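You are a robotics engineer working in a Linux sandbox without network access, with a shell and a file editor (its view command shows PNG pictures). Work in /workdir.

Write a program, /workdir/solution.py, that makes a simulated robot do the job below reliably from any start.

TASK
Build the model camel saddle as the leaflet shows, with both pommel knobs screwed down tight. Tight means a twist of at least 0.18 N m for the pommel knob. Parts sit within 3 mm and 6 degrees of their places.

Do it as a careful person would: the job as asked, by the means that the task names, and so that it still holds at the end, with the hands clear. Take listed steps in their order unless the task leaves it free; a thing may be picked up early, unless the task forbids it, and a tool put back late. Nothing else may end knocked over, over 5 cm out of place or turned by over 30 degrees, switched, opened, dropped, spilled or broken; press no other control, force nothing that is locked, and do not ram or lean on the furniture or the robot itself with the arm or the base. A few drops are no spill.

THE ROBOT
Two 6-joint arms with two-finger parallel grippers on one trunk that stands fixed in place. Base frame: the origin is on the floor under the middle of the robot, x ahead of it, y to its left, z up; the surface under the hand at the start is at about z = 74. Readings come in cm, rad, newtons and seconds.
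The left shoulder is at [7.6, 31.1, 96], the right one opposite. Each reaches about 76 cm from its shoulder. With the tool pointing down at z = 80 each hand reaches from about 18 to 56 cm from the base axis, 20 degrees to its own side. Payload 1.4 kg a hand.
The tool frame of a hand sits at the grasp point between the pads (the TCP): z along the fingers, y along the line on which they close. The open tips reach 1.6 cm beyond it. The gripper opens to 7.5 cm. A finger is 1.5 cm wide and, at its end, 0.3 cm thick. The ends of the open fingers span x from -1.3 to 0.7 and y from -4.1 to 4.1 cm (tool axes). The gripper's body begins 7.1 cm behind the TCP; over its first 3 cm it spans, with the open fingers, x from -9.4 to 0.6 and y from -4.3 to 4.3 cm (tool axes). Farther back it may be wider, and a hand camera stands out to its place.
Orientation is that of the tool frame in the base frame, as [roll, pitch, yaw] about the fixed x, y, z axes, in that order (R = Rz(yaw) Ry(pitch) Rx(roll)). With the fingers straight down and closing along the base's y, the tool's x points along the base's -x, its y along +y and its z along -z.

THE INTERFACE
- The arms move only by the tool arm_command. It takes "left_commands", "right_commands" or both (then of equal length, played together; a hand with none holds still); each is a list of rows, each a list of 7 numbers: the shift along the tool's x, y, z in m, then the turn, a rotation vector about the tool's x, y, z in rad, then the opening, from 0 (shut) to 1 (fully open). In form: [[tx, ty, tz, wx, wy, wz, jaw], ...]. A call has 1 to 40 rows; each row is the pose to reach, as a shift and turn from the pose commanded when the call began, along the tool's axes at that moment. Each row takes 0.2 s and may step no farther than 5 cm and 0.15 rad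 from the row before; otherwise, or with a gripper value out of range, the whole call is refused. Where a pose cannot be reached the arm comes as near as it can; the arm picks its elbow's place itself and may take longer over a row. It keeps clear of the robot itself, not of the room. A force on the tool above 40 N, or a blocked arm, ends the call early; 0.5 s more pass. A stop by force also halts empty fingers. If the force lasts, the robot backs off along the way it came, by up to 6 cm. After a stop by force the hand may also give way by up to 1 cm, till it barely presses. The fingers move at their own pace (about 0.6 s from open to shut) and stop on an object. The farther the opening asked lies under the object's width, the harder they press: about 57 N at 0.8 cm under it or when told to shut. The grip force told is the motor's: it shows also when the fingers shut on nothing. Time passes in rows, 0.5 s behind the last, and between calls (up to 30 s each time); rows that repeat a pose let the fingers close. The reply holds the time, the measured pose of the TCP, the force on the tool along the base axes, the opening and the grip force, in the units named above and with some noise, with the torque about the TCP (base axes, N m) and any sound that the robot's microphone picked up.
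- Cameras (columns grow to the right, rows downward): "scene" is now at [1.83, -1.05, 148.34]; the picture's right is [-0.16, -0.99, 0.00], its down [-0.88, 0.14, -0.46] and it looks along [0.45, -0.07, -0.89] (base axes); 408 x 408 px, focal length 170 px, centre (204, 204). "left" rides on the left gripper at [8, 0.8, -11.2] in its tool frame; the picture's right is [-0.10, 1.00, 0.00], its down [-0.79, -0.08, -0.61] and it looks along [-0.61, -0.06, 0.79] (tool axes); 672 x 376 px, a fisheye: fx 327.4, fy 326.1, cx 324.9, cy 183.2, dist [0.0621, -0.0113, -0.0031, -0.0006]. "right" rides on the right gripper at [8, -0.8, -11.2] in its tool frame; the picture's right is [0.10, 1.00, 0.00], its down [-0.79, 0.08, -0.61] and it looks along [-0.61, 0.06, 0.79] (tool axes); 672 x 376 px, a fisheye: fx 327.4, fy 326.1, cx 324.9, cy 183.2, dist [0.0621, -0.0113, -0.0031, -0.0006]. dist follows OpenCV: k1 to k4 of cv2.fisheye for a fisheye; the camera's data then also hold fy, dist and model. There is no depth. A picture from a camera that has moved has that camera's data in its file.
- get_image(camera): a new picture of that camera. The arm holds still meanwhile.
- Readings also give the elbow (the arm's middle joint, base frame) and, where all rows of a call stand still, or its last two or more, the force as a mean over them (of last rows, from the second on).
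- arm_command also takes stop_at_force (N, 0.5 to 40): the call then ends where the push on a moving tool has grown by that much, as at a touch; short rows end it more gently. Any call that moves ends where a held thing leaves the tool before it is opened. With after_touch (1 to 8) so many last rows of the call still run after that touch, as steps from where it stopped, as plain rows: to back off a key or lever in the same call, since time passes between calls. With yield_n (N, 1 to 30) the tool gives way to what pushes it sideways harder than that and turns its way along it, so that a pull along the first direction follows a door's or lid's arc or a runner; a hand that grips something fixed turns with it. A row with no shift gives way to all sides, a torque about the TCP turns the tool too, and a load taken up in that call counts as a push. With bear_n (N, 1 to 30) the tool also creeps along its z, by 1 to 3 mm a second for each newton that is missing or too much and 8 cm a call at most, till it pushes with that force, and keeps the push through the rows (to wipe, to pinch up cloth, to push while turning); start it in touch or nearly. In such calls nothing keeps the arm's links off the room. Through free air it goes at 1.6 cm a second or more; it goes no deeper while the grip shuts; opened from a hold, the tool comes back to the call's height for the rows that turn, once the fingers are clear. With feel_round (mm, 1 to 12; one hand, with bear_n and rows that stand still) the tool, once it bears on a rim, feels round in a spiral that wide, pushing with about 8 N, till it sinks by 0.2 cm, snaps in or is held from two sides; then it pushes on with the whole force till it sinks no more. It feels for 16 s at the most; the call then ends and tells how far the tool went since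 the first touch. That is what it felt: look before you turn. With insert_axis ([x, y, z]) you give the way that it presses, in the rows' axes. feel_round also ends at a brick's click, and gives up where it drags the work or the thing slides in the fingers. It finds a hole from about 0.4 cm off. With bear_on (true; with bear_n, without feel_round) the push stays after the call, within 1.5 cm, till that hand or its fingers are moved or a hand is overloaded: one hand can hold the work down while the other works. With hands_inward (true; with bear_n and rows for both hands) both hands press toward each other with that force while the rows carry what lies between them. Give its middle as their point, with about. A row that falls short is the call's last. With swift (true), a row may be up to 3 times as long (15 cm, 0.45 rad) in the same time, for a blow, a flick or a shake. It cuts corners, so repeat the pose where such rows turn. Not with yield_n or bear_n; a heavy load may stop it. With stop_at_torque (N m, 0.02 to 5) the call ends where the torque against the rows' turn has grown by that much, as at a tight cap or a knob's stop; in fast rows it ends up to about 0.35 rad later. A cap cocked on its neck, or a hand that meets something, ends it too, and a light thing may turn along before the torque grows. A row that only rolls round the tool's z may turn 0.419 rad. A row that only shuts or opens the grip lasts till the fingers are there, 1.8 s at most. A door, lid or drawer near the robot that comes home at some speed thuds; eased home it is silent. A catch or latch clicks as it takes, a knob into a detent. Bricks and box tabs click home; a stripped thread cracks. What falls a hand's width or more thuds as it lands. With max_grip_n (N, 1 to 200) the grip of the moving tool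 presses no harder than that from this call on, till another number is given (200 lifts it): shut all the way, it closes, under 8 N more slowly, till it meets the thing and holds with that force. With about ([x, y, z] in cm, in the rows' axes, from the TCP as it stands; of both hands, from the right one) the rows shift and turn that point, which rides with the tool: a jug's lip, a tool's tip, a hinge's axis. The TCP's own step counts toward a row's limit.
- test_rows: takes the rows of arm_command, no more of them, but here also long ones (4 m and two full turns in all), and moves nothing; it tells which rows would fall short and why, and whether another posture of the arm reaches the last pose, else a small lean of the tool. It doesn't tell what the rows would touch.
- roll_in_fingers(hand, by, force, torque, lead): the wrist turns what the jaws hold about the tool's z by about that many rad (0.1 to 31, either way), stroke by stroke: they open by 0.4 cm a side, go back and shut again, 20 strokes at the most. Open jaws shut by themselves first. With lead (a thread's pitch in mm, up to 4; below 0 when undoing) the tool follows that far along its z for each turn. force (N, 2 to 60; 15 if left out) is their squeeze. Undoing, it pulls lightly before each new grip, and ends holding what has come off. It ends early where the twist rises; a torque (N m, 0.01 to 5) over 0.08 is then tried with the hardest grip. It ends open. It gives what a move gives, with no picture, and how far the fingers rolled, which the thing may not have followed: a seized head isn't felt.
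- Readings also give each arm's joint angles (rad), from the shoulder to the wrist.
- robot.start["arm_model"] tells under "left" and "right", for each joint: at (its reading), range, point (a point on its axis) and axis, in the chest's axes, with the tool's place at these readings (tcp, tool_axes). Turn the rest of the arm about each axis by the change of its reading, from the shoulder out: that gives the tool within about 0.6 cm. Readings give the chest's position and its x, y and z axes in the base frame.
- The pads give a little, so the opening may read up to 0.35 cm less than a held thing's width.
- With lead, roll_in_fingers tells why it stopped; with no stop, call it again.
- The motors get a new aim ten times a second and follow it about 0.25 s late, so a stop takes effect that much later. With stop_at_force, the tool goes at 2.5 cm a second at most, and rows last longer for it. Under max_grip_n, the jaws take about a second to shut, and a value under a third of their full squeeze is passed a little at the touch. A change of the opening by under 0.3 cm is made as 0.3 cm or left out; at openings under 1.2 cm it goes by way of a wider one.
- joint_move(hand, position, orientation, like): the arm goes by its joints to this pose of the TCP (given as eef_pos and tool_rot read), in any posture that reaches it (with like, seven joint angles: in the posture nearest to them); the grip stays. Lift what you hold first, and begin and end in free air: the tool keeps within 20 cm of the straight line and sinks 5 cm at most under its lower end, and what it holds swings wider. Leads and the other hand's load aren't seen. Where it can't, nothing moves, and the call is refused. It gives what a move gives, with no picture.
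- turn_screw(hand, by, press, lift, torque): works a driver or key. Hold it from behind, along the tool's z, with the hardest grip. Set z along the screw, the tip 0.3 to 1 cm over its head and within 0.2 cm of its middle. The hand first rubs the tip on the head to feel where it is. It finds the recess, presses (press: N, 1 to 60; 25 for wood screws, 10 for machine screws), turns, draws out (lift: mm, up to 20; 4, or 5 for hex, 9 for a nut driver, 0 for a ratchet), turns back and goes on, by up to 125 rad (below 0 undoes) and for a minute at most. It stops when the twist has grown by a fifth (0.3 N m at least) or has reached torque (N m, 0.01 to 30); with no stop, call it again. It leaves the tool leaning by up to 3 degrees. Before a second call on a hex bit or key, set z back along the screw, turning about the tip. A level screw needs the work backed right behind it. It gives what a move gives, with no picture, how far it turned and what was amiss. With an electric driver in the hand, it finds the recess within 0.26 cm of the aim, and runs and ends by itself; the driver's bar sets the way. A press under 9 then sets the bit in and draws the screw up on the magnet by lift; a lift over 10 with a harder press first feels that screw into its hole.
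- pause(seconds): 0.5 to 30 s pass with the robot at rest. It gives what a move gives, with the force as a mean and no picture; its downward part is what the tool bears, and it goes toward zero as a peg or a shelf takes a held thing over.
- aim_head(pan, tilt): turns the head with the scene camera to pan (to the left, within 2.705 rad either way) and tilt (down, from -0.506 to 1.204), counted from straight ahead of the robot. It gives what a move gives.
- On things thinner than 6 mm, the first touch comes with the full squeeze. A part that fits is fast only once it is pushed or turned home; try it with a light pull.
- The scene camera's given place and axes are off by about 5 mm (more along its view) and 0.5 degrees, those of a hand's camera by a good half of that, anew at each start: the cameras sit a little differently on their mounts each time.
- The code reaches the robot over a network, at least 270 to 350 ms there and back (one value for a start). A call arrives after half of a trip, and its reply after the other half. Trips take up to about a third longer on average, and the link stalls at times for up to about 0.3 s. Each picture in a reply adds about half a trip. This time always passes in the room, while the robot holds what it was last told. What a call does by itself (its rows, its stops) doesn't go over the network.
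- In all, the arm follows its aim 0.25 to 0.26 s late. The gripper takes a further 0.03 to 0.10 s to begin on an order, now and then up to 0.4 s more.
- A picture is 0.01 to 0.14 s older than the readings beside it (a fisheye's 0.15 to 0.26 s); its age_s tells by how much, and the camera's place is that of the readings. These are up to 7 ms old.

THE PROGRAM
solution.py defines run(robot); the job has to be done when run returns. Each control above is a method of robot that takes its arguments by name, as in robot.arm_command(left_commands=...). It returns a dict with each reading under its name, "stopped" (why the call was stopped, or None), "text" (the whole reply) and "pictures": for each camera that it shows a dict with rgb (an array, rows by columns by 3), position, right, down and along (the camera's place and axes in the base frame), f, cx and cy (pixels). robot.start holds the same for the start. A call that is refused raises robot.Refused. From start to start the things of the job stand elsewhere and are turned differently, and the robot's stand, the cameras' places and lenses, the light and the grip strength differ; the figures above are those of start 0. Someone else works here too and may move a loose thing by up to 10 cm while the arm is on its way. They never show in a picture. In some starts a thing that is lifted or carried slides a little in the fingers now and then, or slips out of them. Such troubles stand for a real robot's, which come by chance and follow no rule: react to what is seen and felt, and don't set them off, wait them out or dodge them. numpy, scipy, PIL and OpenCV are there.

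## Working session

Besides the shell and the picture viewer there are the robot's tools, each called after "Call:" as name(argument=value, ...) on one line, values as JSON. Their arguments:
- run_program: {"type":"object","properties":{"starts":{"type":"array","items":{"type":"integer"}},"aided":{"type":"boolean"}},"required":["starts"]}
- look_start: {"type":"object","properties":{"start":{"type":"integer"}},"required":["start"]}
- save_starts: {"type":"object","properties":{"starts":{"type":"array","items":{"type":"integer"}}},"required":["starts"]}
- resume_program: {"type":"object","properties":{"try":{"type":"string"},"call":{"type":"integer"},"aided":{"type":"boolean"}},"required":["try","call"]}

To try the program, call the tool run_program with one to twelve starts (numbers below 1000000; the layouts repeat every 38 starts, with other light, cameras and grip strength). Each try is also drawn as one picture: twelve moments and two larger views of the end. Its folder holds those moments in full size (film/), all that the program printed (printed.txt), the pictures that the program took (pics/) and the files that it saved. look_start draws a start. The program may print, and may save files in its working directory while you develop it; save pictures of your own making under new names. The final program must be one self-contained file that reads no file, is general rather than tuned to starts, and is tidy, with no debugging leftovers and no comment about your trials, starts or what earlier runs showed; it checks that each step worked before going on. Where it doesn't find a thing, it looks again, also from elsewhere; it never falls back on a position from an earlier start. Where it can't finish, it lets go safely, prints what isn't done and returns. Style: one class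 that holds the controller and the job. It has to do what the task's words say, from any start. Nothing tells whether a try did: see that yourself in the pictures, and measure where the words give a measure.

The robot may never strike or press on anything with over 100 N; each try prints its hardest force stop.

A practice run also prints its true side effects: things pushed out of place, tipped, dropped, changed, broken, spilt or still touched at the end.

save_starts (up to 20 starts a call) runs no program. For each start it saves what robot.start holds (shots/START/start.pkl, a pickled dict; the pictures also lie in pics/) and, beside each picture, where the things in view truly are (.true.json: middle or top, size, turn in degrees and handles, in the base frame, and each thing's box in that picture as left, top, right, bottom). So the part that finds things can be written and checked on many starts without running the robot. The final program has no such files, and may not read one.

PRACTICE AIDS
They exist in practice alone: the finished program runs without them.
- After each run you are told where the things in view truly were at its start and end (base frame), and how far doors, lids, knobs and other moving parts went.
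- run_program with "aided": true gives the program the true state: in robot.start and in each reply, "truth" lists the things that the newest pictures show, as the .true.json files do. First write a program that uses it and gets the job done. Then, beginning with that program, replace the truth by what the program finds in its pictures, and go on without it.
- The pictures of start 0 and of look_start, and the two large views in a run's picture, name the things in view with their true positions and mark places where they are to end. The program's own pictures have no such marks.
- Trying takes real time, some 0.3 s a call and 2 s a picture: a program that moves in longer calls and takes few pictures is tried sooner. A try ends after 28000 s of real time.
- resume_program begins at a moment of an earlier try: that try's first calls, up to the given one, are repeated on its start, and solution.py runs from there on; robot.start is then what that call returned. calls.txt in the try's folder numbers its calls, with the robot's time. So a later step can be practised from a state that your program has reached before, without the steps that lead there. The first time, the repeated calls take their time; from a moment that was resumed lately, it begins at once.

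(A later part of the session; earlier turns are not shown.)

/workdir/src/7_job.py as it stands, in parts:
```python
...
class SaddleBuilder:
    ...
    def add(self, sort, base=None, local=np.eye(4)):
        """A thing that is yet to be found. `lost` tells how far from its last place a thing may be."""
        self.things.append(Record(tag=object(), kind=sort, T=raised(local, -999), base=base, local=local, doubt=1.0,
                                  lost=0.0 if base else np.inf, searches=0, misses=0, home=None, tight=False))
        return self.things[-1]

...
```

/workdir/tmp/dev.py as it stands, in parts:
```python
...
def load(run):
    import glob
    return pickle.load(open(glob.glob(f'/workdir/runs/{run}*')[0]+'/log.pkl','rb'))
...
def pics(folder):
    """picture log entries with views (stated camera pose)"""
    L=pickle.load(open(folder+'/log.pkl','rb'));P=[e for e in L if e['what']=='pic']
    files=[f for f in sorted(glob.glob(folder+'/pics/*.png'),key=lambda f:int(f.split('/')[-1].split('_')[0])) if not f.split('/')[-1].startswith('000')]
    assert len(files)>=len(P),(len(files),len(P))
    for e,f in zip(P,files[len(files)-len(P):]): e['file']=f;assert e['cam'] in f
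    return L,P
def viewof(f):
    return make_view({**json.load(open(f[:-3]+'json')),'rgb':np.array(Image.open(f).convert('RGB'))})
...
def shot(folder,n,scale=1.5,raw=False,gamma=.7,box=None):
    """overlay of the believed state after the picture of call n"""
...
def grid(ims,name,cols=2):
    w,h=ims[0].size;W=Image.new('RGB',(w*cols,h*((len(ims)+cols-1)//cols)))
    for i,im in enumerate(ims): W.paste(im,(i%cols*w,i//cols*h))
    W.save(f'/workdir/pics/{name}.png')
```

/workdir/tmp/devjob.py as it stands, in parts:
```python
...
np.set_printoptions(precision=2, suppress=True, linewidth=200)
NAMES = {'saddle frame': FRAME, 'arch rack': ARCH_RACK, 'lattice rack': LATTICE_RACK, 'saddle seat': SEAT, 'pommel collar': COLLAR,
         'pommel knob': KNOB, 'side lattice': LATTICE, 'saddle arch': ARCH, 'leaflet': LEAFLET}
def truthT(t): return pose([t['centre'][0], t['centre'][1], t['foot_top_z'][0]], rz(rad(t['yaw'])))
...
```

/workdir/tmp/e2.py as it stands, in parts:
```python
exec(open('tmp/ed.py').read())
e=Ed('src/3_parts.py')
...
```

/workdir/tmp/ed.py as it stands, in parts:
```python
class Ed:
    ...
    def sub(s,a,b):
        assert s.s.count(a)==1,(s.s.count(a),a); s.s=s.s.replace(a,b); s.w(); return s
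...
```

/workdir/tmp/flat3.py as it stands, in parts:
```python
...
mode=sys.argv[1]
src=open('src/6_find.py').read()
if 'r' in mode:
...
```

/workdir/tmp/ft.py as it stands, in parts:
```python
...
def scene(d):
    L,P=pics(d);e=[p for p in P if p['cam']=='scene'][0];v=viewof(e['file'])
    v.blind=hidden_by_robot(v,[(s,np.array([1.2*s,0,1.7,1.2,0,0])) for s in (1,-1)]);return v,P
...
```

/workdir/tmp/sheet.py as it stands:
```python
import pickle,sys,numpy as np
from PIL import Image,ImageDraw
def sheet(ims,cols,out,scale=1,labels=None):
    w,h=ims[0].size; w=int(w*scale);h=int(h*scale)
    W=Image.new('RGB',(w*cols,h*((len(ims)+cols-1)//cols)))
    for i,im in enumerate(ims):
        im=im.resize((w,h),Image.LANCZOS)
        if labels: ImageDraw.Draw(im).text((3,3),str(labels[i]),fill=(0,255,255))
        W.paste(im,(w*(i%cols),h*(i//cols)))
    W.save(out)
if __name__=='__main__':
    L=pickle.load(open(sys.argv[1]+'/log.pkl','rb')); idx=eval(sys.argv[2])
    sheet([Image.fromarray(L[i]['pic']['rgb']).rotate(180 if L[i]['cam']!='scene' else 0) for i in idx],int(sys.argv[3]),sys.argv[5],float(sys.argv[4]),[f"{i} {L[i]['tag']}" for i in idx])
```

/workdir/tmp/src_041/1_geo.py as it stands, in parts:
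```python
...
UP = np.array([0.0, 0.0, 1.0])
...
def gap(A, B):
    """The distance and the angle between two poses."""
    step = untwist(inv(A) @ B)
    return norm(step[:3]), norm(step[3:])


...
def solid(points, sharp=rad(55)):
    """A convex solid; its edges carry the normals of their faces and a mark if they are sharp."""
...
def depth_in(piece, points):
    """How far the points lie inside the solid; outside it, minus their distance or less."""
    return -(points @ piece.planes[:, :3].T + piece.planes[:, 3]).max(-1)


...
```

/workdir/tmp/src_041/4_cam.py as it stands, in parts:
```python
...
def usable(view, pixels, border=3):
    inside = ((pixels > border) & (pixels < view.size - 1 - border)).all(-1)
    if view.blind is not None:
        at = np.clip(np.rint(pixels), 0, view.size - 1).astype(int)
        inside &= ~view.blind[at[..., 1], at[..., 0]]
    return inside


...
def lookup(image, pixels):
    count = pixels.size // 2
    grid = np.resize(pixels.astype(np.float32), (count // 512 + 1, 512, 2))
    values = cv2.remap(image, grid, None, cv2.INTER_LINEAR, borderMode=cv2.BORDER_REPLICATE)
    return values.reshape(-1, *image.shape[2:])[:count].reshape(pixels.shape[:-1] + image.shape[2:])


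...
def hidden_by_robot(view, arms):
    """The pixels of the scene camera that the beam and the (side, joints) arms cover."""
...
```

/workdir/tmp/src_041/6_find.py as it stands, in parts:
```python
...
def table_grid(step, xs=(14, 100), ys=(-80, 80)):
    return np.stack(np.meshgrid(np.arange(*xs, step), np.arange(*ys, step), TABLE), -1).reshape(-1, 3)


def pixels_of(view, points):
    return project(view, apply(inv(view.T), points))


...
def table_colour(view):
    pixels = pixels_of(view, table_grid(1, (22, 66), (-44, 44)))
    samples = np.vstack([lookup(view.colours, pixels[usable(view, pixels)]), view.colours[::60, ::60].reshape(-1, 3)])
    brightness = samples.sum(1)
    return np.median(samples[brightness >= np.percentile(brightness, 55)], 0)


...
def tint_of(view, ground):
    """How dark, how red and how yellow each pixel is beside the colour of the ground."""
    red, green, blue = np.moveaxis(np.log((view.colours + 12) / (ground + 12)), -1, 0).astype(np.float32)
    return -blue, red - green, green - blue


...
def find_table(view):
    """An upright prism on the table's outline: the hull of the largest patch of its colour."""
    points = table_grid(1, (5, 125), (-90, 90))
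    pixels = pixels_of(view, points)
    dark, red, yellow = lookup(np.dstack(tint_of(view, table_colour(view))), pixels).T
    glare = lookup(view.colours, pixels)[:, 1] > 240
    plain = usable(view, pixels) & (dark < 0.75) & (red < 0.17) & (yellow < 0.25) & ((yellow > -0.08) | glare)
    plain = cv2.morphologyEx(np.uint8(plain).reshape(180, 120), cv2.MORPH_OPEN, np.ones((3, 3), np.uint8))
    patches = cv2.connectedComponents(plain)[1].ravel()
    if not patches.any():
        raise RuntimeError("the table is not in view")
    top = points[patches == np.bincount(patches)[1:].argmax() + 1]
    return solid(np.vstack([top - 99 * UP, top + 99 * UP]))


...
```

```bash
cd /workdir && cat > tmp/tab2.py <<'EOF'
exec(open('tmp/replay.py').read().split("if __name__")[0])
if len(sys.argv)>1: exec(open(sys.argv[1]).read())
seen=set();R={};G=table_grid(2,(20,100),(-70,70))
for d in sorted(glob.glob('runs/0[2-9]*_start*')):
    st=int(d.split('start')[1]);F=sorted(glob.glob(d+'/pics/*scene.png'))
    F=[f for f in F if '/000_' not in f]
    if st in seen or not F: continue
    v=viewof(F[0])
    if abs(v.T[1,2])>.03: continue
    seen.add(st);v.blind=hidden_by_robot(v,[(s,np.array([1.2*s,0,1.7,1.2,0,0])) for s in (1,-1)])
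    out=[]
    for gain in (1,1.2):
        w=Record(**vars(v));w.colours=np.minimum(v.colours*gain,255)
        out.append(depth_in(find_table(w),G)>0)
    R.setdefault(st%38,[]).append((st,out,table_colour(v)))
bad=[[],[]]
for k,v in sorted(R.items()):
    ref=np.mean([m[0] for _,m,_ in v],0)>=.5
    for st,m,c in v:
        for g in (0,1):
            a,b=(ref&~m[g]).sum()/ref.sum(),(m[g]&~ref).sum()/ref.sum()
            if max(a,b)>.06: bad[g].append(f'{st}({k},{len(v)}) -{a:.2f} +{b:.2f}')
print(len(seen));print(len(bad[0]),bad[0]);print(len(bad[1]),bad[1])
EOF
sed -n 56,64p tmp/dev.py | cut -c1-220; python3 tmp/tab2.py
```

```text
def pics(folder):
    """picture log entries with views (stated camera pose)"""
    L=pickle.load(open(folder+'/log.pkl','rb'));P=[e for e in L if e['what']=='pic']
    files=[f for f in sorted(glob.glob(folder+'/pics/*.png'),key=lambda f:int(f.split('/')[-1].split('_')[0])) if not f.split('/')[-1].startswith('000')]
    assert len(files)>=len(P),(len(files),len(P))
    for e,f in zip(P,files[len(files)-len(P):]): e['file']=f;assert e['cam'] in f
    return L,P
def viewof(f):
    return make_view({**json.load(open(f[:-3]+'json')),'rgb':np.array(Image.open(f).convert('RGB'))})
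132
7 ['689(5,5) -0.39 +0.00', '462(6,3) -0.00 +0.07', '426(8,5) -0.00 +0.06', '657(11,4) -0.10 +0.00', '632(24,2) -0.07 +0.00', '482(26,2) -0.06 +0.00', '448(30,3) -0.07 +0.03']
30 ['456(0,4) -0.03 +0.13', '419(1,5) -0.01 +0.07', '609(1,5) -0.03 +0.18', '647(1,5) -0.00 +0.16', '610(2,3) -0.00 +0.20', '689(5,5) -0.24 +0.00', '462(6,3) -0.00 +0.22', '425(7,5) -0.00 +0.18', '388(8,5) -0.00 +0.07', '426(8,5) -0.00 +0.22', '502(8,5) -0.01 +0.16', '616(8,5) -0.19 +0.00', '692(8,5) -0.01 +0.22', '617(9,4) -0.00 +0.08', '504(10,5) -0.00 +0.14', '619(11,4) -0.00 +0.15', '657(11,4) -0.07 +0.00', '695(11,4) -0.08 +0.14', '621(13,4) -0.01 +0.16', '472(16,3) -0.00 +0.17', '662(16,3) -0.00 +0.18', '665(19,4) -0.00 +0.19', '439(21,3) -0.00 +0.18', '478(22,3) -0.03 +0.08', '630(22,3) -0.00 +0.15', '632(24,2) -0.07 +0.00', '482(26,2) -0.06 +0.00', '636(28,3) -0.00 +0.13', '448(30,3) -0.08 +0.03', '640(32,5) -0.00 +0.06']
```

```bash
cd /workdir && cat > tmp/ft_new.py <<'EOF'
import os
STEP=float(os.environ.get('STEP',0.15))
def find_table(view):
    """An upright prism on the table's outline: the hull of the largest bright patch without a step in it."""
    points = table_grid(1, (5, 125), (-90, 90))
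    pixels = pixels_of(view, points)
    tint = cv2.medianBlur(lookup(np.dstack(tint_of(view, table_colour(view))), pixels).reshape(180, 120, 3).astype(np.float32), 5)
    steps = cv2.morphologyEx(tint, cv2.MORPH_GRADIENT, np.ones((3, 3), np.uint8)).sum(-1)
    plain = usable(view, pixels).reshape(180, 120) & (steps < STEP) & (tint < [0.9, 0.3, 0.25]).all(-1)
    plain = cv2.morphologyEx(np.uint8(plain), cv2.MORPH_OPEN, np.ones((3, 3), np.uint8))
    patches = cv2.connectedComponents(plain, connectivity=4)[1]
    if not patches.any():
        raise RuntimeError("the table is not in view")
    top = np.uint8(patches == np.bincount(patches.ravel(), tint[..., 0].ravel() < 0.3)[1:].argmax() + 1)
    top = points[cv2.dilate(top, np.ones((3, 3), np.uint8)).ravel() > 0]
    return solid(np.vstack([top - 99 * UP, top + 99 * UP]))
EOF
(STEP=0.15 python3 tmp/tab2.py tmp/ft_new.py > tmp/f1.txt & STEP=0.25 python3 tmp/tab2.py tmp/ft_new.py > tmp/f2.txt; wait); cat tmp/f1.txt tmp/f2.txt | cut -c1-900
```

```text
132
15 ['612(4,4) -0.09 +0.00', '388(8,5) -0.01 +0.07', '695(11,4) -0.06 +0.00', '393(13,4) -0.23 +0.00', '621(13,4) -0.26 +0.00', '436(18,2) -0.06 +0.00', '438(20,3) -0.00 +0.77', '441(23,2) -0.44 +0.00', '557(25,3) -0.00 +0.74', '561(29,3) -0.00 +0.60', '448(30,3) -0.08 +0.00', '639(31,4) -0.01 +0.54', '567(35,2) -0.42 +0.00', '682(36,3) -0.01 +0.64', '720(36,3) -0.15 +0.03']
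44 ['456(0,4) -0.34 +0.00', '608(0,4) -0.33 +0.00', '684(0,4) -0.35 +0.00', '612(4,4) -0.11 +0.00', '462(6,3) -0.55 +0.00', '614(6,3) -0.53 +0.00', '690(6,3) -0.54 +0.00', '388(8,5) -0.01 +0.07', '692(8,5) -0.06 +0.05', '693(9,4) -0.41 +0.00', '504(10,5) -0.30 +0.00', '695(11,4) -0.07 +0.00', '393(13,4) -0.26 +0.00', '431(13,4) -0.25 +0.00', '507(13,4) -0.27 +0.01', '621(13,4) -0.27 +0.00', '508(14,5) -0.39 +0.00', '433(15,3) -0.46 +0.00', '472(16,3) -0.07 +0.00', '662(16,3) -0.07 +0.00', '435(17,4) -0.47 +0.00', '436(18,2) -0.07 +0.00', '665(19,4) -0.49 +0.00', '438(20,3) -0.96 +0.63', '629(21,3) -0.45 +0.00', '441(23,2) -0.59 +0.00', '631(23,2) -0.43 +0.00', '443(25,3) -0.07 +0.00', '557(25,3) -0.00 +0.74', '634(26,2) -0.42 +0.00', '635(27,3) -0.44 +0.00', '673(27,3) -0.46 +0.00', '522(28,3) -0.42 +0.00', '636(28,3) -0.51 +0.01', '674(28,3) -0.51 +0.00', '675(29,3) -0.09 +0.02', '448(3
132
7 ['687(3,5) -0.43 +0.01', '499(5,5) -0.00 +0.53', '689(5,5) -0.01 +0.59', '388(8,5) -0.01 +0.07', '504(10,5) -0.00 +0.55', '668(22,3) -0.41 +0.00', '633(25,3) -0.42 +0.00']
11 ['610(2,3) -0.01 +0.26', '459(3,5) -0.40 +0.02', '611(3,5) -0.61 +0.00', '687(3,5) -0.43 +0.01', '499(5,5) -0.00 +0.53', '388(8,5) -0.01 +0.07', '662(16,3) -0.40 +0.00', '478(22,3) -0.40 +0.01', '630(22,3) -0.42 +0.00', '668(22,3) -0.41 +0.00', '633(25,3) -0.42 +0.00']
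```

```bash
cd /workdir && cat > tmp/ft_new.py <<'EOF'
import os
exec(open('src/6_find.py').read().replace("(red < 0.17) & (yellow < 0.25)",os.environ['COND']))
EOF
t(){ COND="$1" python3 tmp/tab2.py tmp/ft_new.py | tail -2 | cut -c1-420 > tmp/$2.txt; }; t "(red < 0.26) & (red + yellow < 0.34)" f1 & t "(red < 0.26) & (red + 2*yellow < 0.45)" f2; wait;  t "(red < 0.26) & (red + 2*yellow < 0.4) & (yellow<0.15)" f3 & t "(red < 0.1+0.35*dark) & (yellow < 0.16)" f4; wait; for i in 1 2 3 4; do cat tmp/f$i.txt; echo; done
```

```text
6 ['462(6,3) -0.00 +0.07', '426(8,5) -0.00 +0.06', '657(11,4) -0.10 +0.00', '632(24,2) -0.07 +0.00', '482(26,2) -0.06 +0.00', '448(30,3) -0.07 +0.03']
35 ['456(0,4) -0.03 +0.13', '419(1,5) -0.01 +0.07', '609(1,5) -0.03 +0.18', '647(1,5) -0.00 +0.16', '610(2,3) -0.00 +0.20', '611(3,5) -0.00 +0.19', '689(5,5) -0.22 +0.07', '462(6,3) -0.00 +0.22', '425(7,5) -0.00 +0.18', '388(8,5) -0.00 +0.07', '426(8,5) -0.00 +0.22', '502(8,5) -0.01 +0.16', '692(8,5) -0.01 +0.22', '617(9,4) -0.00 +0.08', '504(10,5) -0.00 +0.13', '619(11,4) -0.00 +0.15', '657(11,4) -0.07 +0.00', '695(

6 ['462(6,3) -0.00 +0.07', '426(8,5) -0.00 +0.06', '657(11,4) -0.10 +0.00', '632(24,2) -0.07 +0.00', '482(26,2) -0.06 +0.00', '448(30,3) -0.07 +0.03']
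35 ['456(0,4) -0.03 +0.13', '419(1,5) -0.01 +0.07', '609(1,5) -0.03 +0.18', '647(1,5) -0.00 +0.16', '610(2,3) -0.00 +0.20', '611(3,5) -0.00 +0.19', '689(5,5) -0.22 +0.07', '462(6,3) -0.00 +0.22', '425(7,5) -0.00 +0.18', '388(8,5) -0.00 +0.07', '426(8,5) -0.18 +0.20', '502(8,5) -0.01 +0.16', '692(8,5) -0.01 +0.22', '617(9,4) -0.02 +0.08', '504(10,5) -0.00 +0.13', '619(11,4) -0.06 +0.14', '657(11,4) -0.08 +0.00', '695(

6 ['462(6,3) -0.00 +0.07', '426(8,5) -0.00 +0.06', '657(11,4) -0.10 +0.00', '632(24,2) -0.07 +0.00', '482(26,2) -0.06 +0.00', '448(30,3) -0.07 +0.03']
35 ['456(0,4) -0.03 +0.13', '419(1,5) -0.01 +0.07', '609(1,5) -0.03 +0.18', '647(1,5) -0.00 +0.16', '610(2,3) -0.02 +0.19', '611(3,5) -0.29 +0.14', '689(5,5) -0.49 +0.00', '462(6,3) -0.00 +0.22', '425(7,5) -0.00 +0.18', '388(8,5) -0.00 +0.07', '426(8,5) -0.22 +0.19', '502(8,5) -0.01 +0.16', '692(8,5) -0.02 +0.21', '617(9,4) -0.22 +0.06', '504(10,5) -0.34 +0.10', '619(11,4) -0.77 +0.09', '657(11,4) -0.20 +0.00', '695(

6 ['462(6,3) -0.00 +0.07', '426(8,5) -0.00 +0.06', '657(11,4) -0.10 +0.00', '632(24,2) -0.07 +0.00', '482(26,2) -0.06 +0.00', '448(30,3) -0.07 +0.03']
35 ['456(0,4) -0.03 +0.13', '419(1,5) -0.01 +0.07', '609(1,5) -0.03 +0.18', '647(1,5) -0.00 +0.16', '610(2,3) -0.01 +0.19', '611(3,5) -0.00 +0.19', '689(5,5) -0.49 +0.00', '462(6,3) -0.00 +0.22', '425(7,5) -0.00 +0.18', '388(8,5) -0.00 +0.07', '426(8,5) -0.00 +0.22', '502(8,5) -0.01 +0.16', '692(8,5) -0.01 +0.22', '617(9,4) -0.08 +0.07', '504(10,5) -0.33 +0.10', '619(11,4) -0.77 +0.09', '657(11,4) -0.08 +0.00', '695(
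```

```bash
cd /workdir && python3 - <<'EOF'
exec(open('tmp/ed.py').read())
Ed('src/6_find.py').sub("(red < 0.17) & (yellow < 0.25) & ((yellow > -0.08) | glare)","(red < 0.26) & (red + yellow < 0.35) & ((yellow > -0.08) | glare)")
exec(open('tmp/replay.py').read().split("if __name__")[0])
d='runs/048_start720';L,P=pics(d)
for e in L:
    if 322<e['n']<362:
        if e['what']=='send': print(e['n'],'send',e['goal'][:3,3],e['read'][:3,3]-e['goal'][:3,3],e['force'])
        if e['what']=='down': print(e['n'],'down',e['more'],e['err'])
        if e['what']=='pic': print(e['n'],'   ',[(t['name'][7:9],t['centre'],t['yaw'],t['tilt']) for t in e['truth'] if t['name'] in('saddle arch','saddle seat','saddle frame')])
grid([shot(d,n,1) for n in (331,339,341,345,347,350) if n in [e['n'] for e in P]],'a720',2)
EOF
```

```text
323 send [ 29.74 -27.38  76.13] [0.01 0.09 0.03] [0.7, -0.1, 0.0]
324 send [ 29.75 -27.27  79.36] [-0.12  0.02 -0.12] [0.8, 0.5, -2.7]
325     [('fr', [28.7, 5.5, 75.2], -91.0, 0), ('ar', [28.9, 14.2, 83.2], 88.0, 0), ('ar', [28.5, -3.4, 83.2], -91.0, 0), ('se', [31.1, -24.6, 78.4], 59.0, 0)]
326 send [ 21.44  -2.97 100.76] [ 0.07 -0.12 -0.2 ] [-0.3, 0.4, -1.4]
327     [('fr', [28.7, 5.5, 75.2], -91.0, 0), ('ar', [28.9, 14.2, 83.2], 88.0, 0), ('ar', [28.5, -3.4, 83.2], -91.0, 0), ('se', [21.3, 0.0, 99.4], 89.0, 0)]
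328 send [28.78  2.81 94.65] [-0.06 -0.13  0.04] [-0.6, -0.9, -2.0]
329     [('fr', [28.7, 5.5, 75.2], -91.0, 0), ('ar', [28.9, 14.2, 83.2], 88.0, 0), ('ar', [28.5, -3.4, 83.2], -91.0, 0), ('se', [28.5, 5.7, 93.5], 89.0, 1)]
330 send [28.85  2.9  93.93] [0.09 0.18 0.08] [-0.3, -0.2, -0.2]
331     [('fr', [28.7, 5.5, 75.2], -91.0, 0), ('ar', [28.9, 14.2, 83.2], 88.0, 0), ('ar', [28.5, -3.4, 83.2], -91.0, 0), ('se', [28.8, 6.1, 92.9], 88.0, 1)]
332 send [28.85  2.92 93.22] [-0.05  0.04  0.  ] [0.6, 0.1, -0.9]
333     [('fr', [28.7, 5.5, 75.2], -91.0, 0), ('ar', [28.9, 14.2, 83.2], 88.0, 0), ('ar', [28.5, -3.4, 83.2], -91.0, 0), ('se', [28.7, 5.9, 92.0], 88.0, 1)]
334 send [28.82  2.91 92.81] [-0.02  0.02 -0.08] [1.8, 1.5, -0.2]
335     [('fr', [28.7, 5.5, 75.2], -91.0, 0), ('ar', [28.9, 14.2, 83.2], 88.0, 0), ('ar', [28.5, -3.4, 83.2], -91.0, 0), ('se', [28.7, 5.9, 91.5], 88.0, 1)]
336 send [28.82  2.88 92.45] [-0.03 -0.05  0.26] [0.2, 0.3, 2.2]
337     [('fr', [28.7, 5.5, 75.2], -91.0, 0), ('ar', [28.9, 14.2, 83.2], 88.0, 0), ('ar', [28.5, -3.4, 83.2], -91.0, 1), ('se', [28.6, 5.8, 91.5], 88.0, 1)]
338 send [28.84  2.82 92.42] [-0.02 -0.02  0.27] [-0.1, 1.6, 3.3]
339     [('fr', [28.7, 5.5, 75.2], -91.0, 0), ('ar', [28.9, 14.2, 83.2], 88.0, 0), ('ar', [28.5, -3.4, 83.2], -91.0, 1), ('se', [28.6, 5.8, 91.5], 88.0, 1)]
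339 down 1 true-believed [ 0.31  0.07 -0.37] yaw -1.1 tilt 1/0.2
340 send [28.84  2.82 90.79] [-0.03 -0.36  0.68] [0.6, 1.4, 5.9]
341     [('fr', [28.7, 5.5, 75.2], -91.0, 0), ('ar', [28.9, 14.1, 83.2], 89.0, 1), ('ar', [28.5, -3.7, 83.2], -91.0, 2), ('se', [28.7, 5.4, 90.0], 88.0, 8)]
342 send [28.81  2.52 87.93] [0.03 0.57 2.88] [-1.7, -1.4, 11.6]
343     [('fr', [28.7, 5.5, 75.2], -91.0, 0), ('ar', [29.0, 14.4, 83.2], 89.0, 1), ('ar', [28.5, -3.3, 83.2], -91.0, 0), ('se', [28.7, 6.0, 89.5], 88.0, 11)]
344 send [28.92  2.39 87.71] [0.08 1.37 2.85] [-2.6, 0.0, 10.0]
345     [('fr', [28.7, 5.5, 75.2], -91.0, 0), ('ar', [29.0, 14.9, 83.2], 89.0, 5), ('ar', [28.5, -2.9, 83.2], -91.0, 3), ('se', [28.7, 6.8, 89.4], 88.0, 11)]
346 send [28.99  3.74 94.37] [-0.28 -0.43 -1.07] [-1.0, 0.5, -2.4]
347 send [28.99  3.74 94.37] [0.01 0.03 0.36] [-0.1, -0.1, -2.1]
348     [('fr', [28.7, 5.5, 75.2], -91.0, 0), ('ar', [29.1, 14.7, 84.6], 86.0, 4), ('ar', [28.5, -3.3, 83.2], -92.0, 0), ('se', [28.9, 6.8, 93.4], 88.0, 12)]
349 send [35.89 -6.86 96.21] [ 0.35 -0.11  0.15] [0.9, 0.8, -0.8]
350     [('fr', [28.7, 5.5, 75.2], -91.0, 0), ('ar', [29.7, 13.0, 84.7], 87.0, 7), ('ar', [28.5, -3.3, 83.2], -92.0, 0), ('se', [36.1, -3.7, 95.9], 88.0, 1)]
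351 send [28.89  2.2  94.25] [-0.09  0.16  0.42] [0.1, 0.0, -0.3]
352     [('fr', [28.7, 5.5, 75.2], -91.0, 0), ('ar', [29.7, 13.2, 84.7], 87.0, 5), ('ar', [28.5, -3.3, 83.2], -92.0, 0), ('se', [28.6, 5.5, 94.2], 89.0, 1)]
353 send [28.89  2.26 93.59] [0.19 0.51 0.85] [-0.4, 0.5, 1.1]
353 down -4 true-believed [-0.13  0.06 -0.04] yaw 0.4 tilt 2/2.0
354 send [29.08  2.77 94.33] [0.08 0.18 0.03] [-0.1, -0.2, 0.9]
355     [('fr', [28.7, 5.5, 75.2], -91.0, 0), ('ar', [29.7, 13.5, 84.7], 87.0, 3), ('ar', [28.5, -3.3, 83.2], -92.0, 0), ('se', [28.9, 6.1, 94.0], 90.0, 2)]
356 send [35.84 -6.59 96.09] [-0.17 -0.23 -0.78] [1.5, 0.5, -0.5]
357     [('fr', [28.7, 5.5, 75.2], -91.0, 0), ('ar', [29.7, 12.9, 84.6], 87.0, 8), ('ar', [28.5, -3.3, 83.2], -92.0, 0), ('se', [35.5, -3.7, 94.8], 88.0, 2)]
358 send [28.84  2.56 94.18] [0.6  0.38 0.45] [0.4, 0.5, 0.7]
359     [('fr', [28.7, 5.5, 75.2], -91.0, 0), ('ar', [29.7, 13.8, 84.7], 87.0, 1), ('ar', [28.5, -3.3, 83.2], -92.0, 0), ('se', [29.3, 6.0, 94.1], 89.0, 1)]
360 send [28.82  2.58 93.54] [0.58 0.69 0.81] [1.0, 1.6, 1.7]
360 down -4 true-believed [-0.06 -0.02 -0.03] yaw -0.2 tilt 3/2.7
361 send [29.4   3.27 94.27] [0.03 0.05 0.05] [-0.5, 0.2, 1.1]
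```

View /workdir/pics/a720.png

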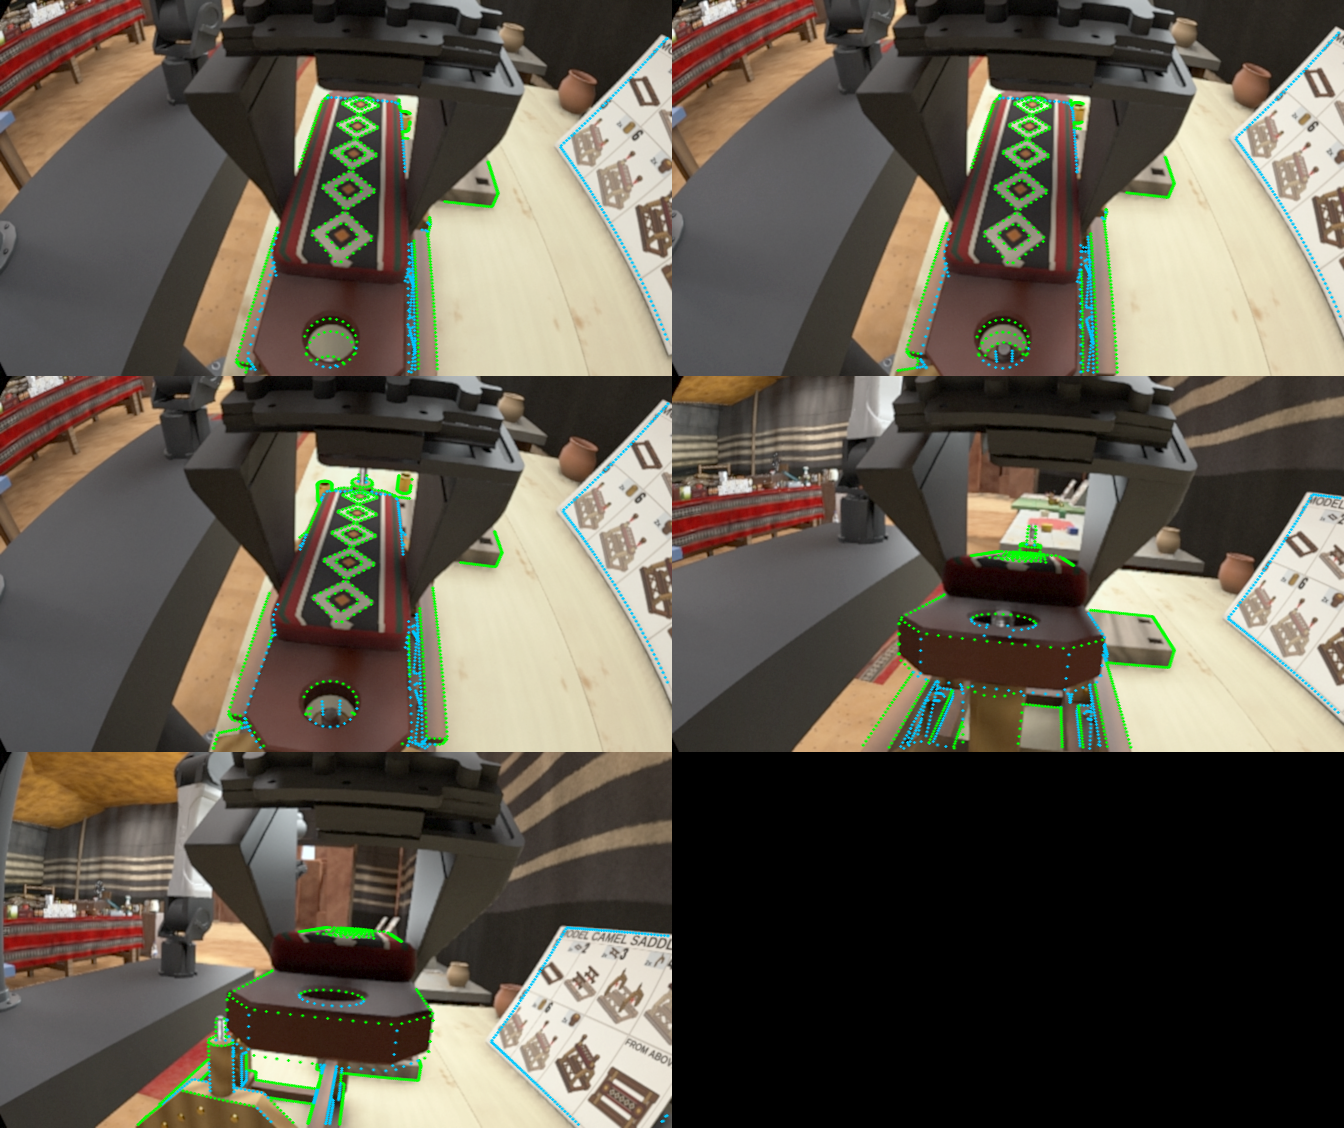

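```bash
cd /workdir && cat > tmp/ins.py <<'EOF'
exec(open('tmp/dev.py').read())
import re
S={}
for d in sorted(glob.glob('runs/'+sys.argv[1])+glob.glob('runs/'+sys.argv[2])):
    try: L=pickle.load(open(d+'/log.pkl','rb'))
    except Exception: continue
    last=None
    for i,e in enumerate(L):
        if e['what']=='hold': last=e
        if e['what']=='down' and e['err']:
            a=next(a for a in last['arms'] if a['load'] is not None);k=last['things'][a['load']]['kind']
            v=[float(x) for x in re.findall(r'-?\d+\.\d*',e['err'])]
            nx=next((q for q in L[i:] if q['what']=='hold'),None);sw=0
            if nx and nx['n']<e['n']+3:
                b=next(a for a in nx['arms'] if a['load'] is not None);sw=np.degrees(gap(a['hold'],b['hold'])[1])
            S.setdefault(k,[]).append((d[5:8]+'_'+d[-3:],e['n'],v[:4],sw,e['more']))
for k,v in S.items():
    A=np.array([x[2] for x in v]);print(k,len(v),'mean',A.mean(0),'std',A.std(0),'p95',np.percentile(abs(A),95,0))
    print('   ',[(x[0],x[1],x[2][:3],round(x[3])) for x in v if x[3]>2.5 or x[4]<0 or np.hypot(*x[2][:2])>.26][:14])
EOF
python3 tmp/ins.py '03[4-9]_*' '04[058]_*'; grep -h "INSERT tries" runs/03[4-9]_*/notes.txt runs/04[058]_*/notes.txt | wc -l
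```

```text
side lattice 153 mean [ 0.05 -0.01  0.02 -0.01] std [0.86 0.06 0.48 0.43] p95 [0.19 0.13 0.72 1.  ]
    [('038_613', 177, [-1.62, -0.03, -1.02], 0), ('038_613', 184, [-1.59, -0.14, -1.12], 0), ('038_613', 194, [-1.17, -0.09, -0.85], 0), ('038_613', 203, [-0.87, -0.11, -1.05], 0), ('039_621', 141, [-0.21, 0.17, 0.28], 1), ('040_642', 206, [7.16, -0.01, 3.31], 0), ('040_642', 229, [7.42, -0.05, 4.17], 0)]
arch 195 mean [ 0.   -0.03 -0.08  0.07] std [0.11 0.09 0.07 0.58] p95 [0.24 0.2  0.17 1.1 ]
    [('036_557', 360, [-0.03, -0.19, -0.07], 3), ('036_557', 376, [0.13, -0.07, -0.12], 3), ('036_563', 309, [-0.15, -0.26, -0.11], 1), ('036_563', 327, [-0.18, -0.25, -0.18], 0), ('036_563', 343, [-0.2, -0.22, -0.12], 1), ('036_563', 367, [-0.23, -0.24, -0.16], 1), ('036_563', 384, [-0.23, -0.29, -0.12], 1), ('036_563', 402, [-0.31, -0.27, -0.22], 1), ('036_563', 420, [-0.33, -0.23, -0.13], 1), ('036_563', 457, [-0.29, -0.1, -0.19], 0), ('036_563', 477, [-0.26, -0.14, -0.17], 0), ('036_563', 553, [-0.19, -0.18, -0.18], 0), ('036_563', 569, [-0.2, -0.26, -0.14], 0), ('036_563', 586, [-0.26, -0.2, -0.09], 0)]
seat 66 mean [ 0.04  0.   -0.08 -0.02] std [0.17 0.05 0.11 0.51] p95 [0.36 0.08 0.3  1.08]
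    [('036_568', 279, [0.35, 0.08, -0.33], 7), ('038_608', 301, [0.37, 0.04, -0.23], 8), ('038_616', 265, [-0.16, -0.08, -0.02], 6), ('039_625', 313, [-0.31, -0.06, -0.19], 0), ('039_629', 321, [0.29, 0.03, -0.19], 2), ('039_631', 252, [0.33, -0.03, -0.25], 1), ('039_631', 268, [0.37, -0.05, -0.18], 0), ('040_638', 284, [-0.32, 0.02, -0.2], 1), ('045_682', 264, [0.45, 0.09, -0.25], 0), ('045_682', 280, [0.29, 0.0, -0.32], 4), ('045_682', 298, [0.38, -0.02, -0.31], 1), ('048_720', 339, [0.31, 0.07, -0.37], 8), ('048_720', 353, [-0.13, 0.06, -0.04], 0), ('048_720', 360, [-0.06, -0.02, -0.03], 0)]
collar 112 mean [ 0.05 -0.   -0.05  0.  ] std [0.09 0.1  0.12 0.  ] p95 [0.21 0.2  0.24 0.  ]
    [('036_504', 354, [0.29, 0.05, -0.14], 0), ('036_557', 666, [0.06, -0.3, 0.2], 0), ('036_557', 734, [0.12, -0.25, 0.14], 0), ('040_635', 304, [0.24, 0.15, -0.24], 0), ('048_686', 316, [0.14, 0.27, -0.25], 0)]
knob 106 mean [ 0.01 -0.01 -0.1   0.  ] std [0.08 0.08 0.07 0.  ] p95 [0.16 0.17 0.26 0.  ]
    [('036_567', 667, [0.2, 0.17, -0.28], 0)]
28
```

```bash
cd /workdir && grep -n "def shot" -A12 tmp/dev.py | cut -c1-200; sed -n 45,146p src/4_cam.py; python3 - <<'EOF'
exec(open('tmp/replay.py').read().split("if __name__")[0])
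ims=[]
for d,n in (('048_start720',335),('036_start568',279),('038_start608',301),('039_start631',252),('045_start682',264),('040_start638',284)):
    im=shot('runs/'+d,n,2); ims.append(im.crop((380,380,1000,752)))
grid(ims,'a720',2)
EOF
```

```text
73:def shot(folder,n,scale=1.5,raw=False,gamma=.7,box=None):
74-    """overlay of the believed state after the picture of call n"""
75-    L,P=CACHE.setdefault(folder,None) or CACHE.__setitem__(folder,pics(folder)) or CACHE[folder]
76-    e=[p for p in P if p['n']<=n][-1];v=viewof(e['file']);s=state_at(L,e['n'])
77-    if e['cam']!='scene':
78-        A=s['arms'][e['cam']=='right'];v.T=s['cam'] if not isinstance(s['cam'],str) else v.T;v.blind=hidden_by_hand(v,A['mount'],A['width'])
79-    v.rgb=(255*(v.rgb/255.)**gamma).astype(np.uint8)
80-    im=overlay(v,[] if raw else [(KIND[t['kind']].form,t['T']) for t in s['things']],scale)
81-    return im.crop([int(b*scale) for b in box]) if box else im
82-CACHE={}
83-def grid(ims,name,cols=2):
84-    w,h=ims[0].size;W=Image.new('RGB',(w*cols,h*((len(ims)+cols-1)//cols)))
85-    for i,im in enumerate(ims): W.paste(im,(i%cols*w,i//cols*h))
        at = np.clip(np.rint(pixels), 0, view.size - 1).astype(int)
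        inside &= ~view.blind[at[..., 1], at[..., 0]]
    return inside


def over_table(view, points, margin=0.0):
    """Which of the points have the table behind them."""
    eye = view.T[:3, 3]
    ends = eye + (points - eye) * (TABLE - eye[2]) / np.minimum(points[:, 2:] - eye[2], -0.1)
    return depth_in(view.table, ends) > margin if view.table else True


def lookup(image, pixels):
    count = pixels.size // 2
    grid = np.resize(pixels.astype(np.float32), (count // 512 + 1, 512, 2))
    values = cv2.remap(image, grid, None, cv2.INTER_LINEAR, borderMode=cv2.BORDER_REPLICATE)
    return values.reshape(-1, *image.shape[2:])[:count].reshape(pixels.shape[:-1] + image.shape[2:])


def visible_edges(view, form, T, others=(), most=500):
    """The edge points of a shape that the view shows.

    The normals point away from the shape or onto a top face; `sign` is 1 where that side has to be the brighter one.
    """
    eye = view.T[:3, 3]
    to_eye = unit(apply(inv(T), eye) - form.P)
    f1, f2 = (form.N1 * to_eye).sum(1), (form.N2 * to_eye).sum(1)
    outline = (f1 > 0) != (f2 > 0)
    index = np.flatnonzero(outline | (form.kind > 0) & (f1 > 0.08) & (f2 > 0.08) | (form.kind == 2) & (f1 > 0.08))
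    to_camera = inv(view.T) @ T
    pixels = project(view, apply(to_camera, form.P[index]))
    index = index[usable(view, pixels)]
    index = index[np.linspace(0, len(index), min(len(index), 2 * most), endpoint=False).astype(int)]
    out = unit(np.cross(form.along[index], to_eye[index]))
    out *= np.sign((out * (form.N1[index] + form.N2[index])).sum(1, keepdims=True) + 1e-9)
    N1, N2 = form.N1[index], form.N2[index]
    lit = (form.kind[index] == 2) | ~outline[index] & (np.maximum(N1[:, 2], N2[:, 2]) > 0.9)
    out[lit] = -np.where(N1[:, 2:] > 0.9, N2, N1)[lit]
    bodies = [(form, T), *others]
    lifted = form.P[index] + 0.03 * unit(N1 + N2) + 0.03 * out * outline[index, None]
    hit = first_hit(eye, apply(T, lifted), bodies)
    seen = hit > 0.998
    index, out, lit, hit = index[seen], out[seen], lit[seen], hit[seen]
    P = form.P[index]
    sign = (lit | outline[index] & np.isinf(hit) & form.dark & over_table(view, apply(T, P))).astype(float)
    pixels = project(view, apply(to_camera, P))
    step = (project(view, apply(to_camera, P + 0.01 * form.along[index])) - pixels) * 100
    normal = unit(step[:, ::-1] * [1, -1])
    side = ((project(view, apply(to_camera, P + 0.01 * out)) - pixels) * normal).sum(1, keepdims=True)
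    weight = np.clip(norm(step, axis=1) * form.length[index] / 4, 0, 1)
    weight *= np.where(sign > 0, 1.0, np.where(outline[index], 0.6, 0.4))
    return Record(index=index, P=P, pixels=pixels, normal=normal * np.sign(side + 1e-12), sign=sign, weight=weight)


def edge_candidates(view, edges, reach):
    """Up to four steps of colour along each edge point's normal: their offsets and strengths (0 to 1)."""
    offsets = np.arange(-reach - 1.5, reach + 2)
    across = edges.normal[:, None, None] * offsets[None, :, None, None]
    along = (edges.normal[:, ::-1] * [1, -1])[:, None, None] * np.array([-1.5, 0, 1.5])[None, None, :, None]
    profile = lookup(view.colours, edges.pixels[:, None, None] + across + along).mean(2)
    change = np.diff(profile, axis=1)
    steep = norm(change, axis=2)
    steep *= (edges.sign[:, None] == 0) | (change @ GREY > 0)
    levels = np.log(profile + 25)
    contrast = norm(levels[:, 3:] - levels[:, :-3], axis=2) / np.sqrt(3)
    left, mid, right = steep[:, :-2], steep[:, 1:-1], steep[:, 2:]
    peak = np.where((mid >= left) & (mid > right), contrast, 0)
    place = offsets[1:-2] + 0.5 + 0.5 * (right - left) / np.maximum(2 * mid - left - right, 1e-6)
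    best = np.argsort(-peak, axis=1)[:, :4]
    place, peak = np.take_along_axis(place, best, 1), np.take_along_axis(peak, best, 1)
    place[peak == 0] = 0
    peak *= usable(view, edges.pixels[:, None] + edges.normal[:, None] * place[..., None])
    return place, peak ** 2 / (peak ** 2 + 0.12 ** 2)


def covered(view, pieces, margin):
    """The pixels that show one of the (solid, pose in the camera's axes) or lie within the margin of one."""
    mask = np.zeros(view.rgb.shape[:2], np.uint8)
    for piece, T in pieces:
        points = apply(T, np.vstack([np.linspace(a, b, 6) for a, b, *_ in piece.edges]))
        points = points[points[:, 2] > 0.5]
        if len(points):
            cv2.fillConvexPoly(mask, cv2.convexHull(np.int32(project(view, points) + 0.5)), 1)
    return cv2.dilate(mask, np.ones((2 * margin + 1,) * 2, np.uint8)) > 0


def hidden_by_hand(view, mount, width):
    """The pixels of a hand camera that the fingers and the palm cover."""
    back = inv(mount)
    pieces = [(piece, back @ T) for piece in FINGER.solids for T in finger_poses(width)]
    pieces += [(box([-4, 0, -7.9], [11.2, width + 3.6, 1.4]), back), (box([-4, 0, -9.2], [10, 7, 2.8]), back)]
    return covered(view, pieces, 3)


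def hidden_by_robot(view, arms):
    """The pixels of the scene camera that the beam and the (side, joints) arms cover."""
    pieces = [(piece, np.eye(4)) for piece in BEAM.solids]
    for side, joints in arms:
        spine = np.vstack([shoulder_of(side), links_of(side, joints)[0]])
        pieces += [(rod(a, b, 5), np.eye(4)) for a, b in zip(spine, spine[1:])]
        pieces += [(piece, tool_of(side, joints)) for piece in HAND_BODY + FINGER.solids]
    return covered(view, [(piece, inv(view.T) @ T) for piece, T in pieces], 2)
```

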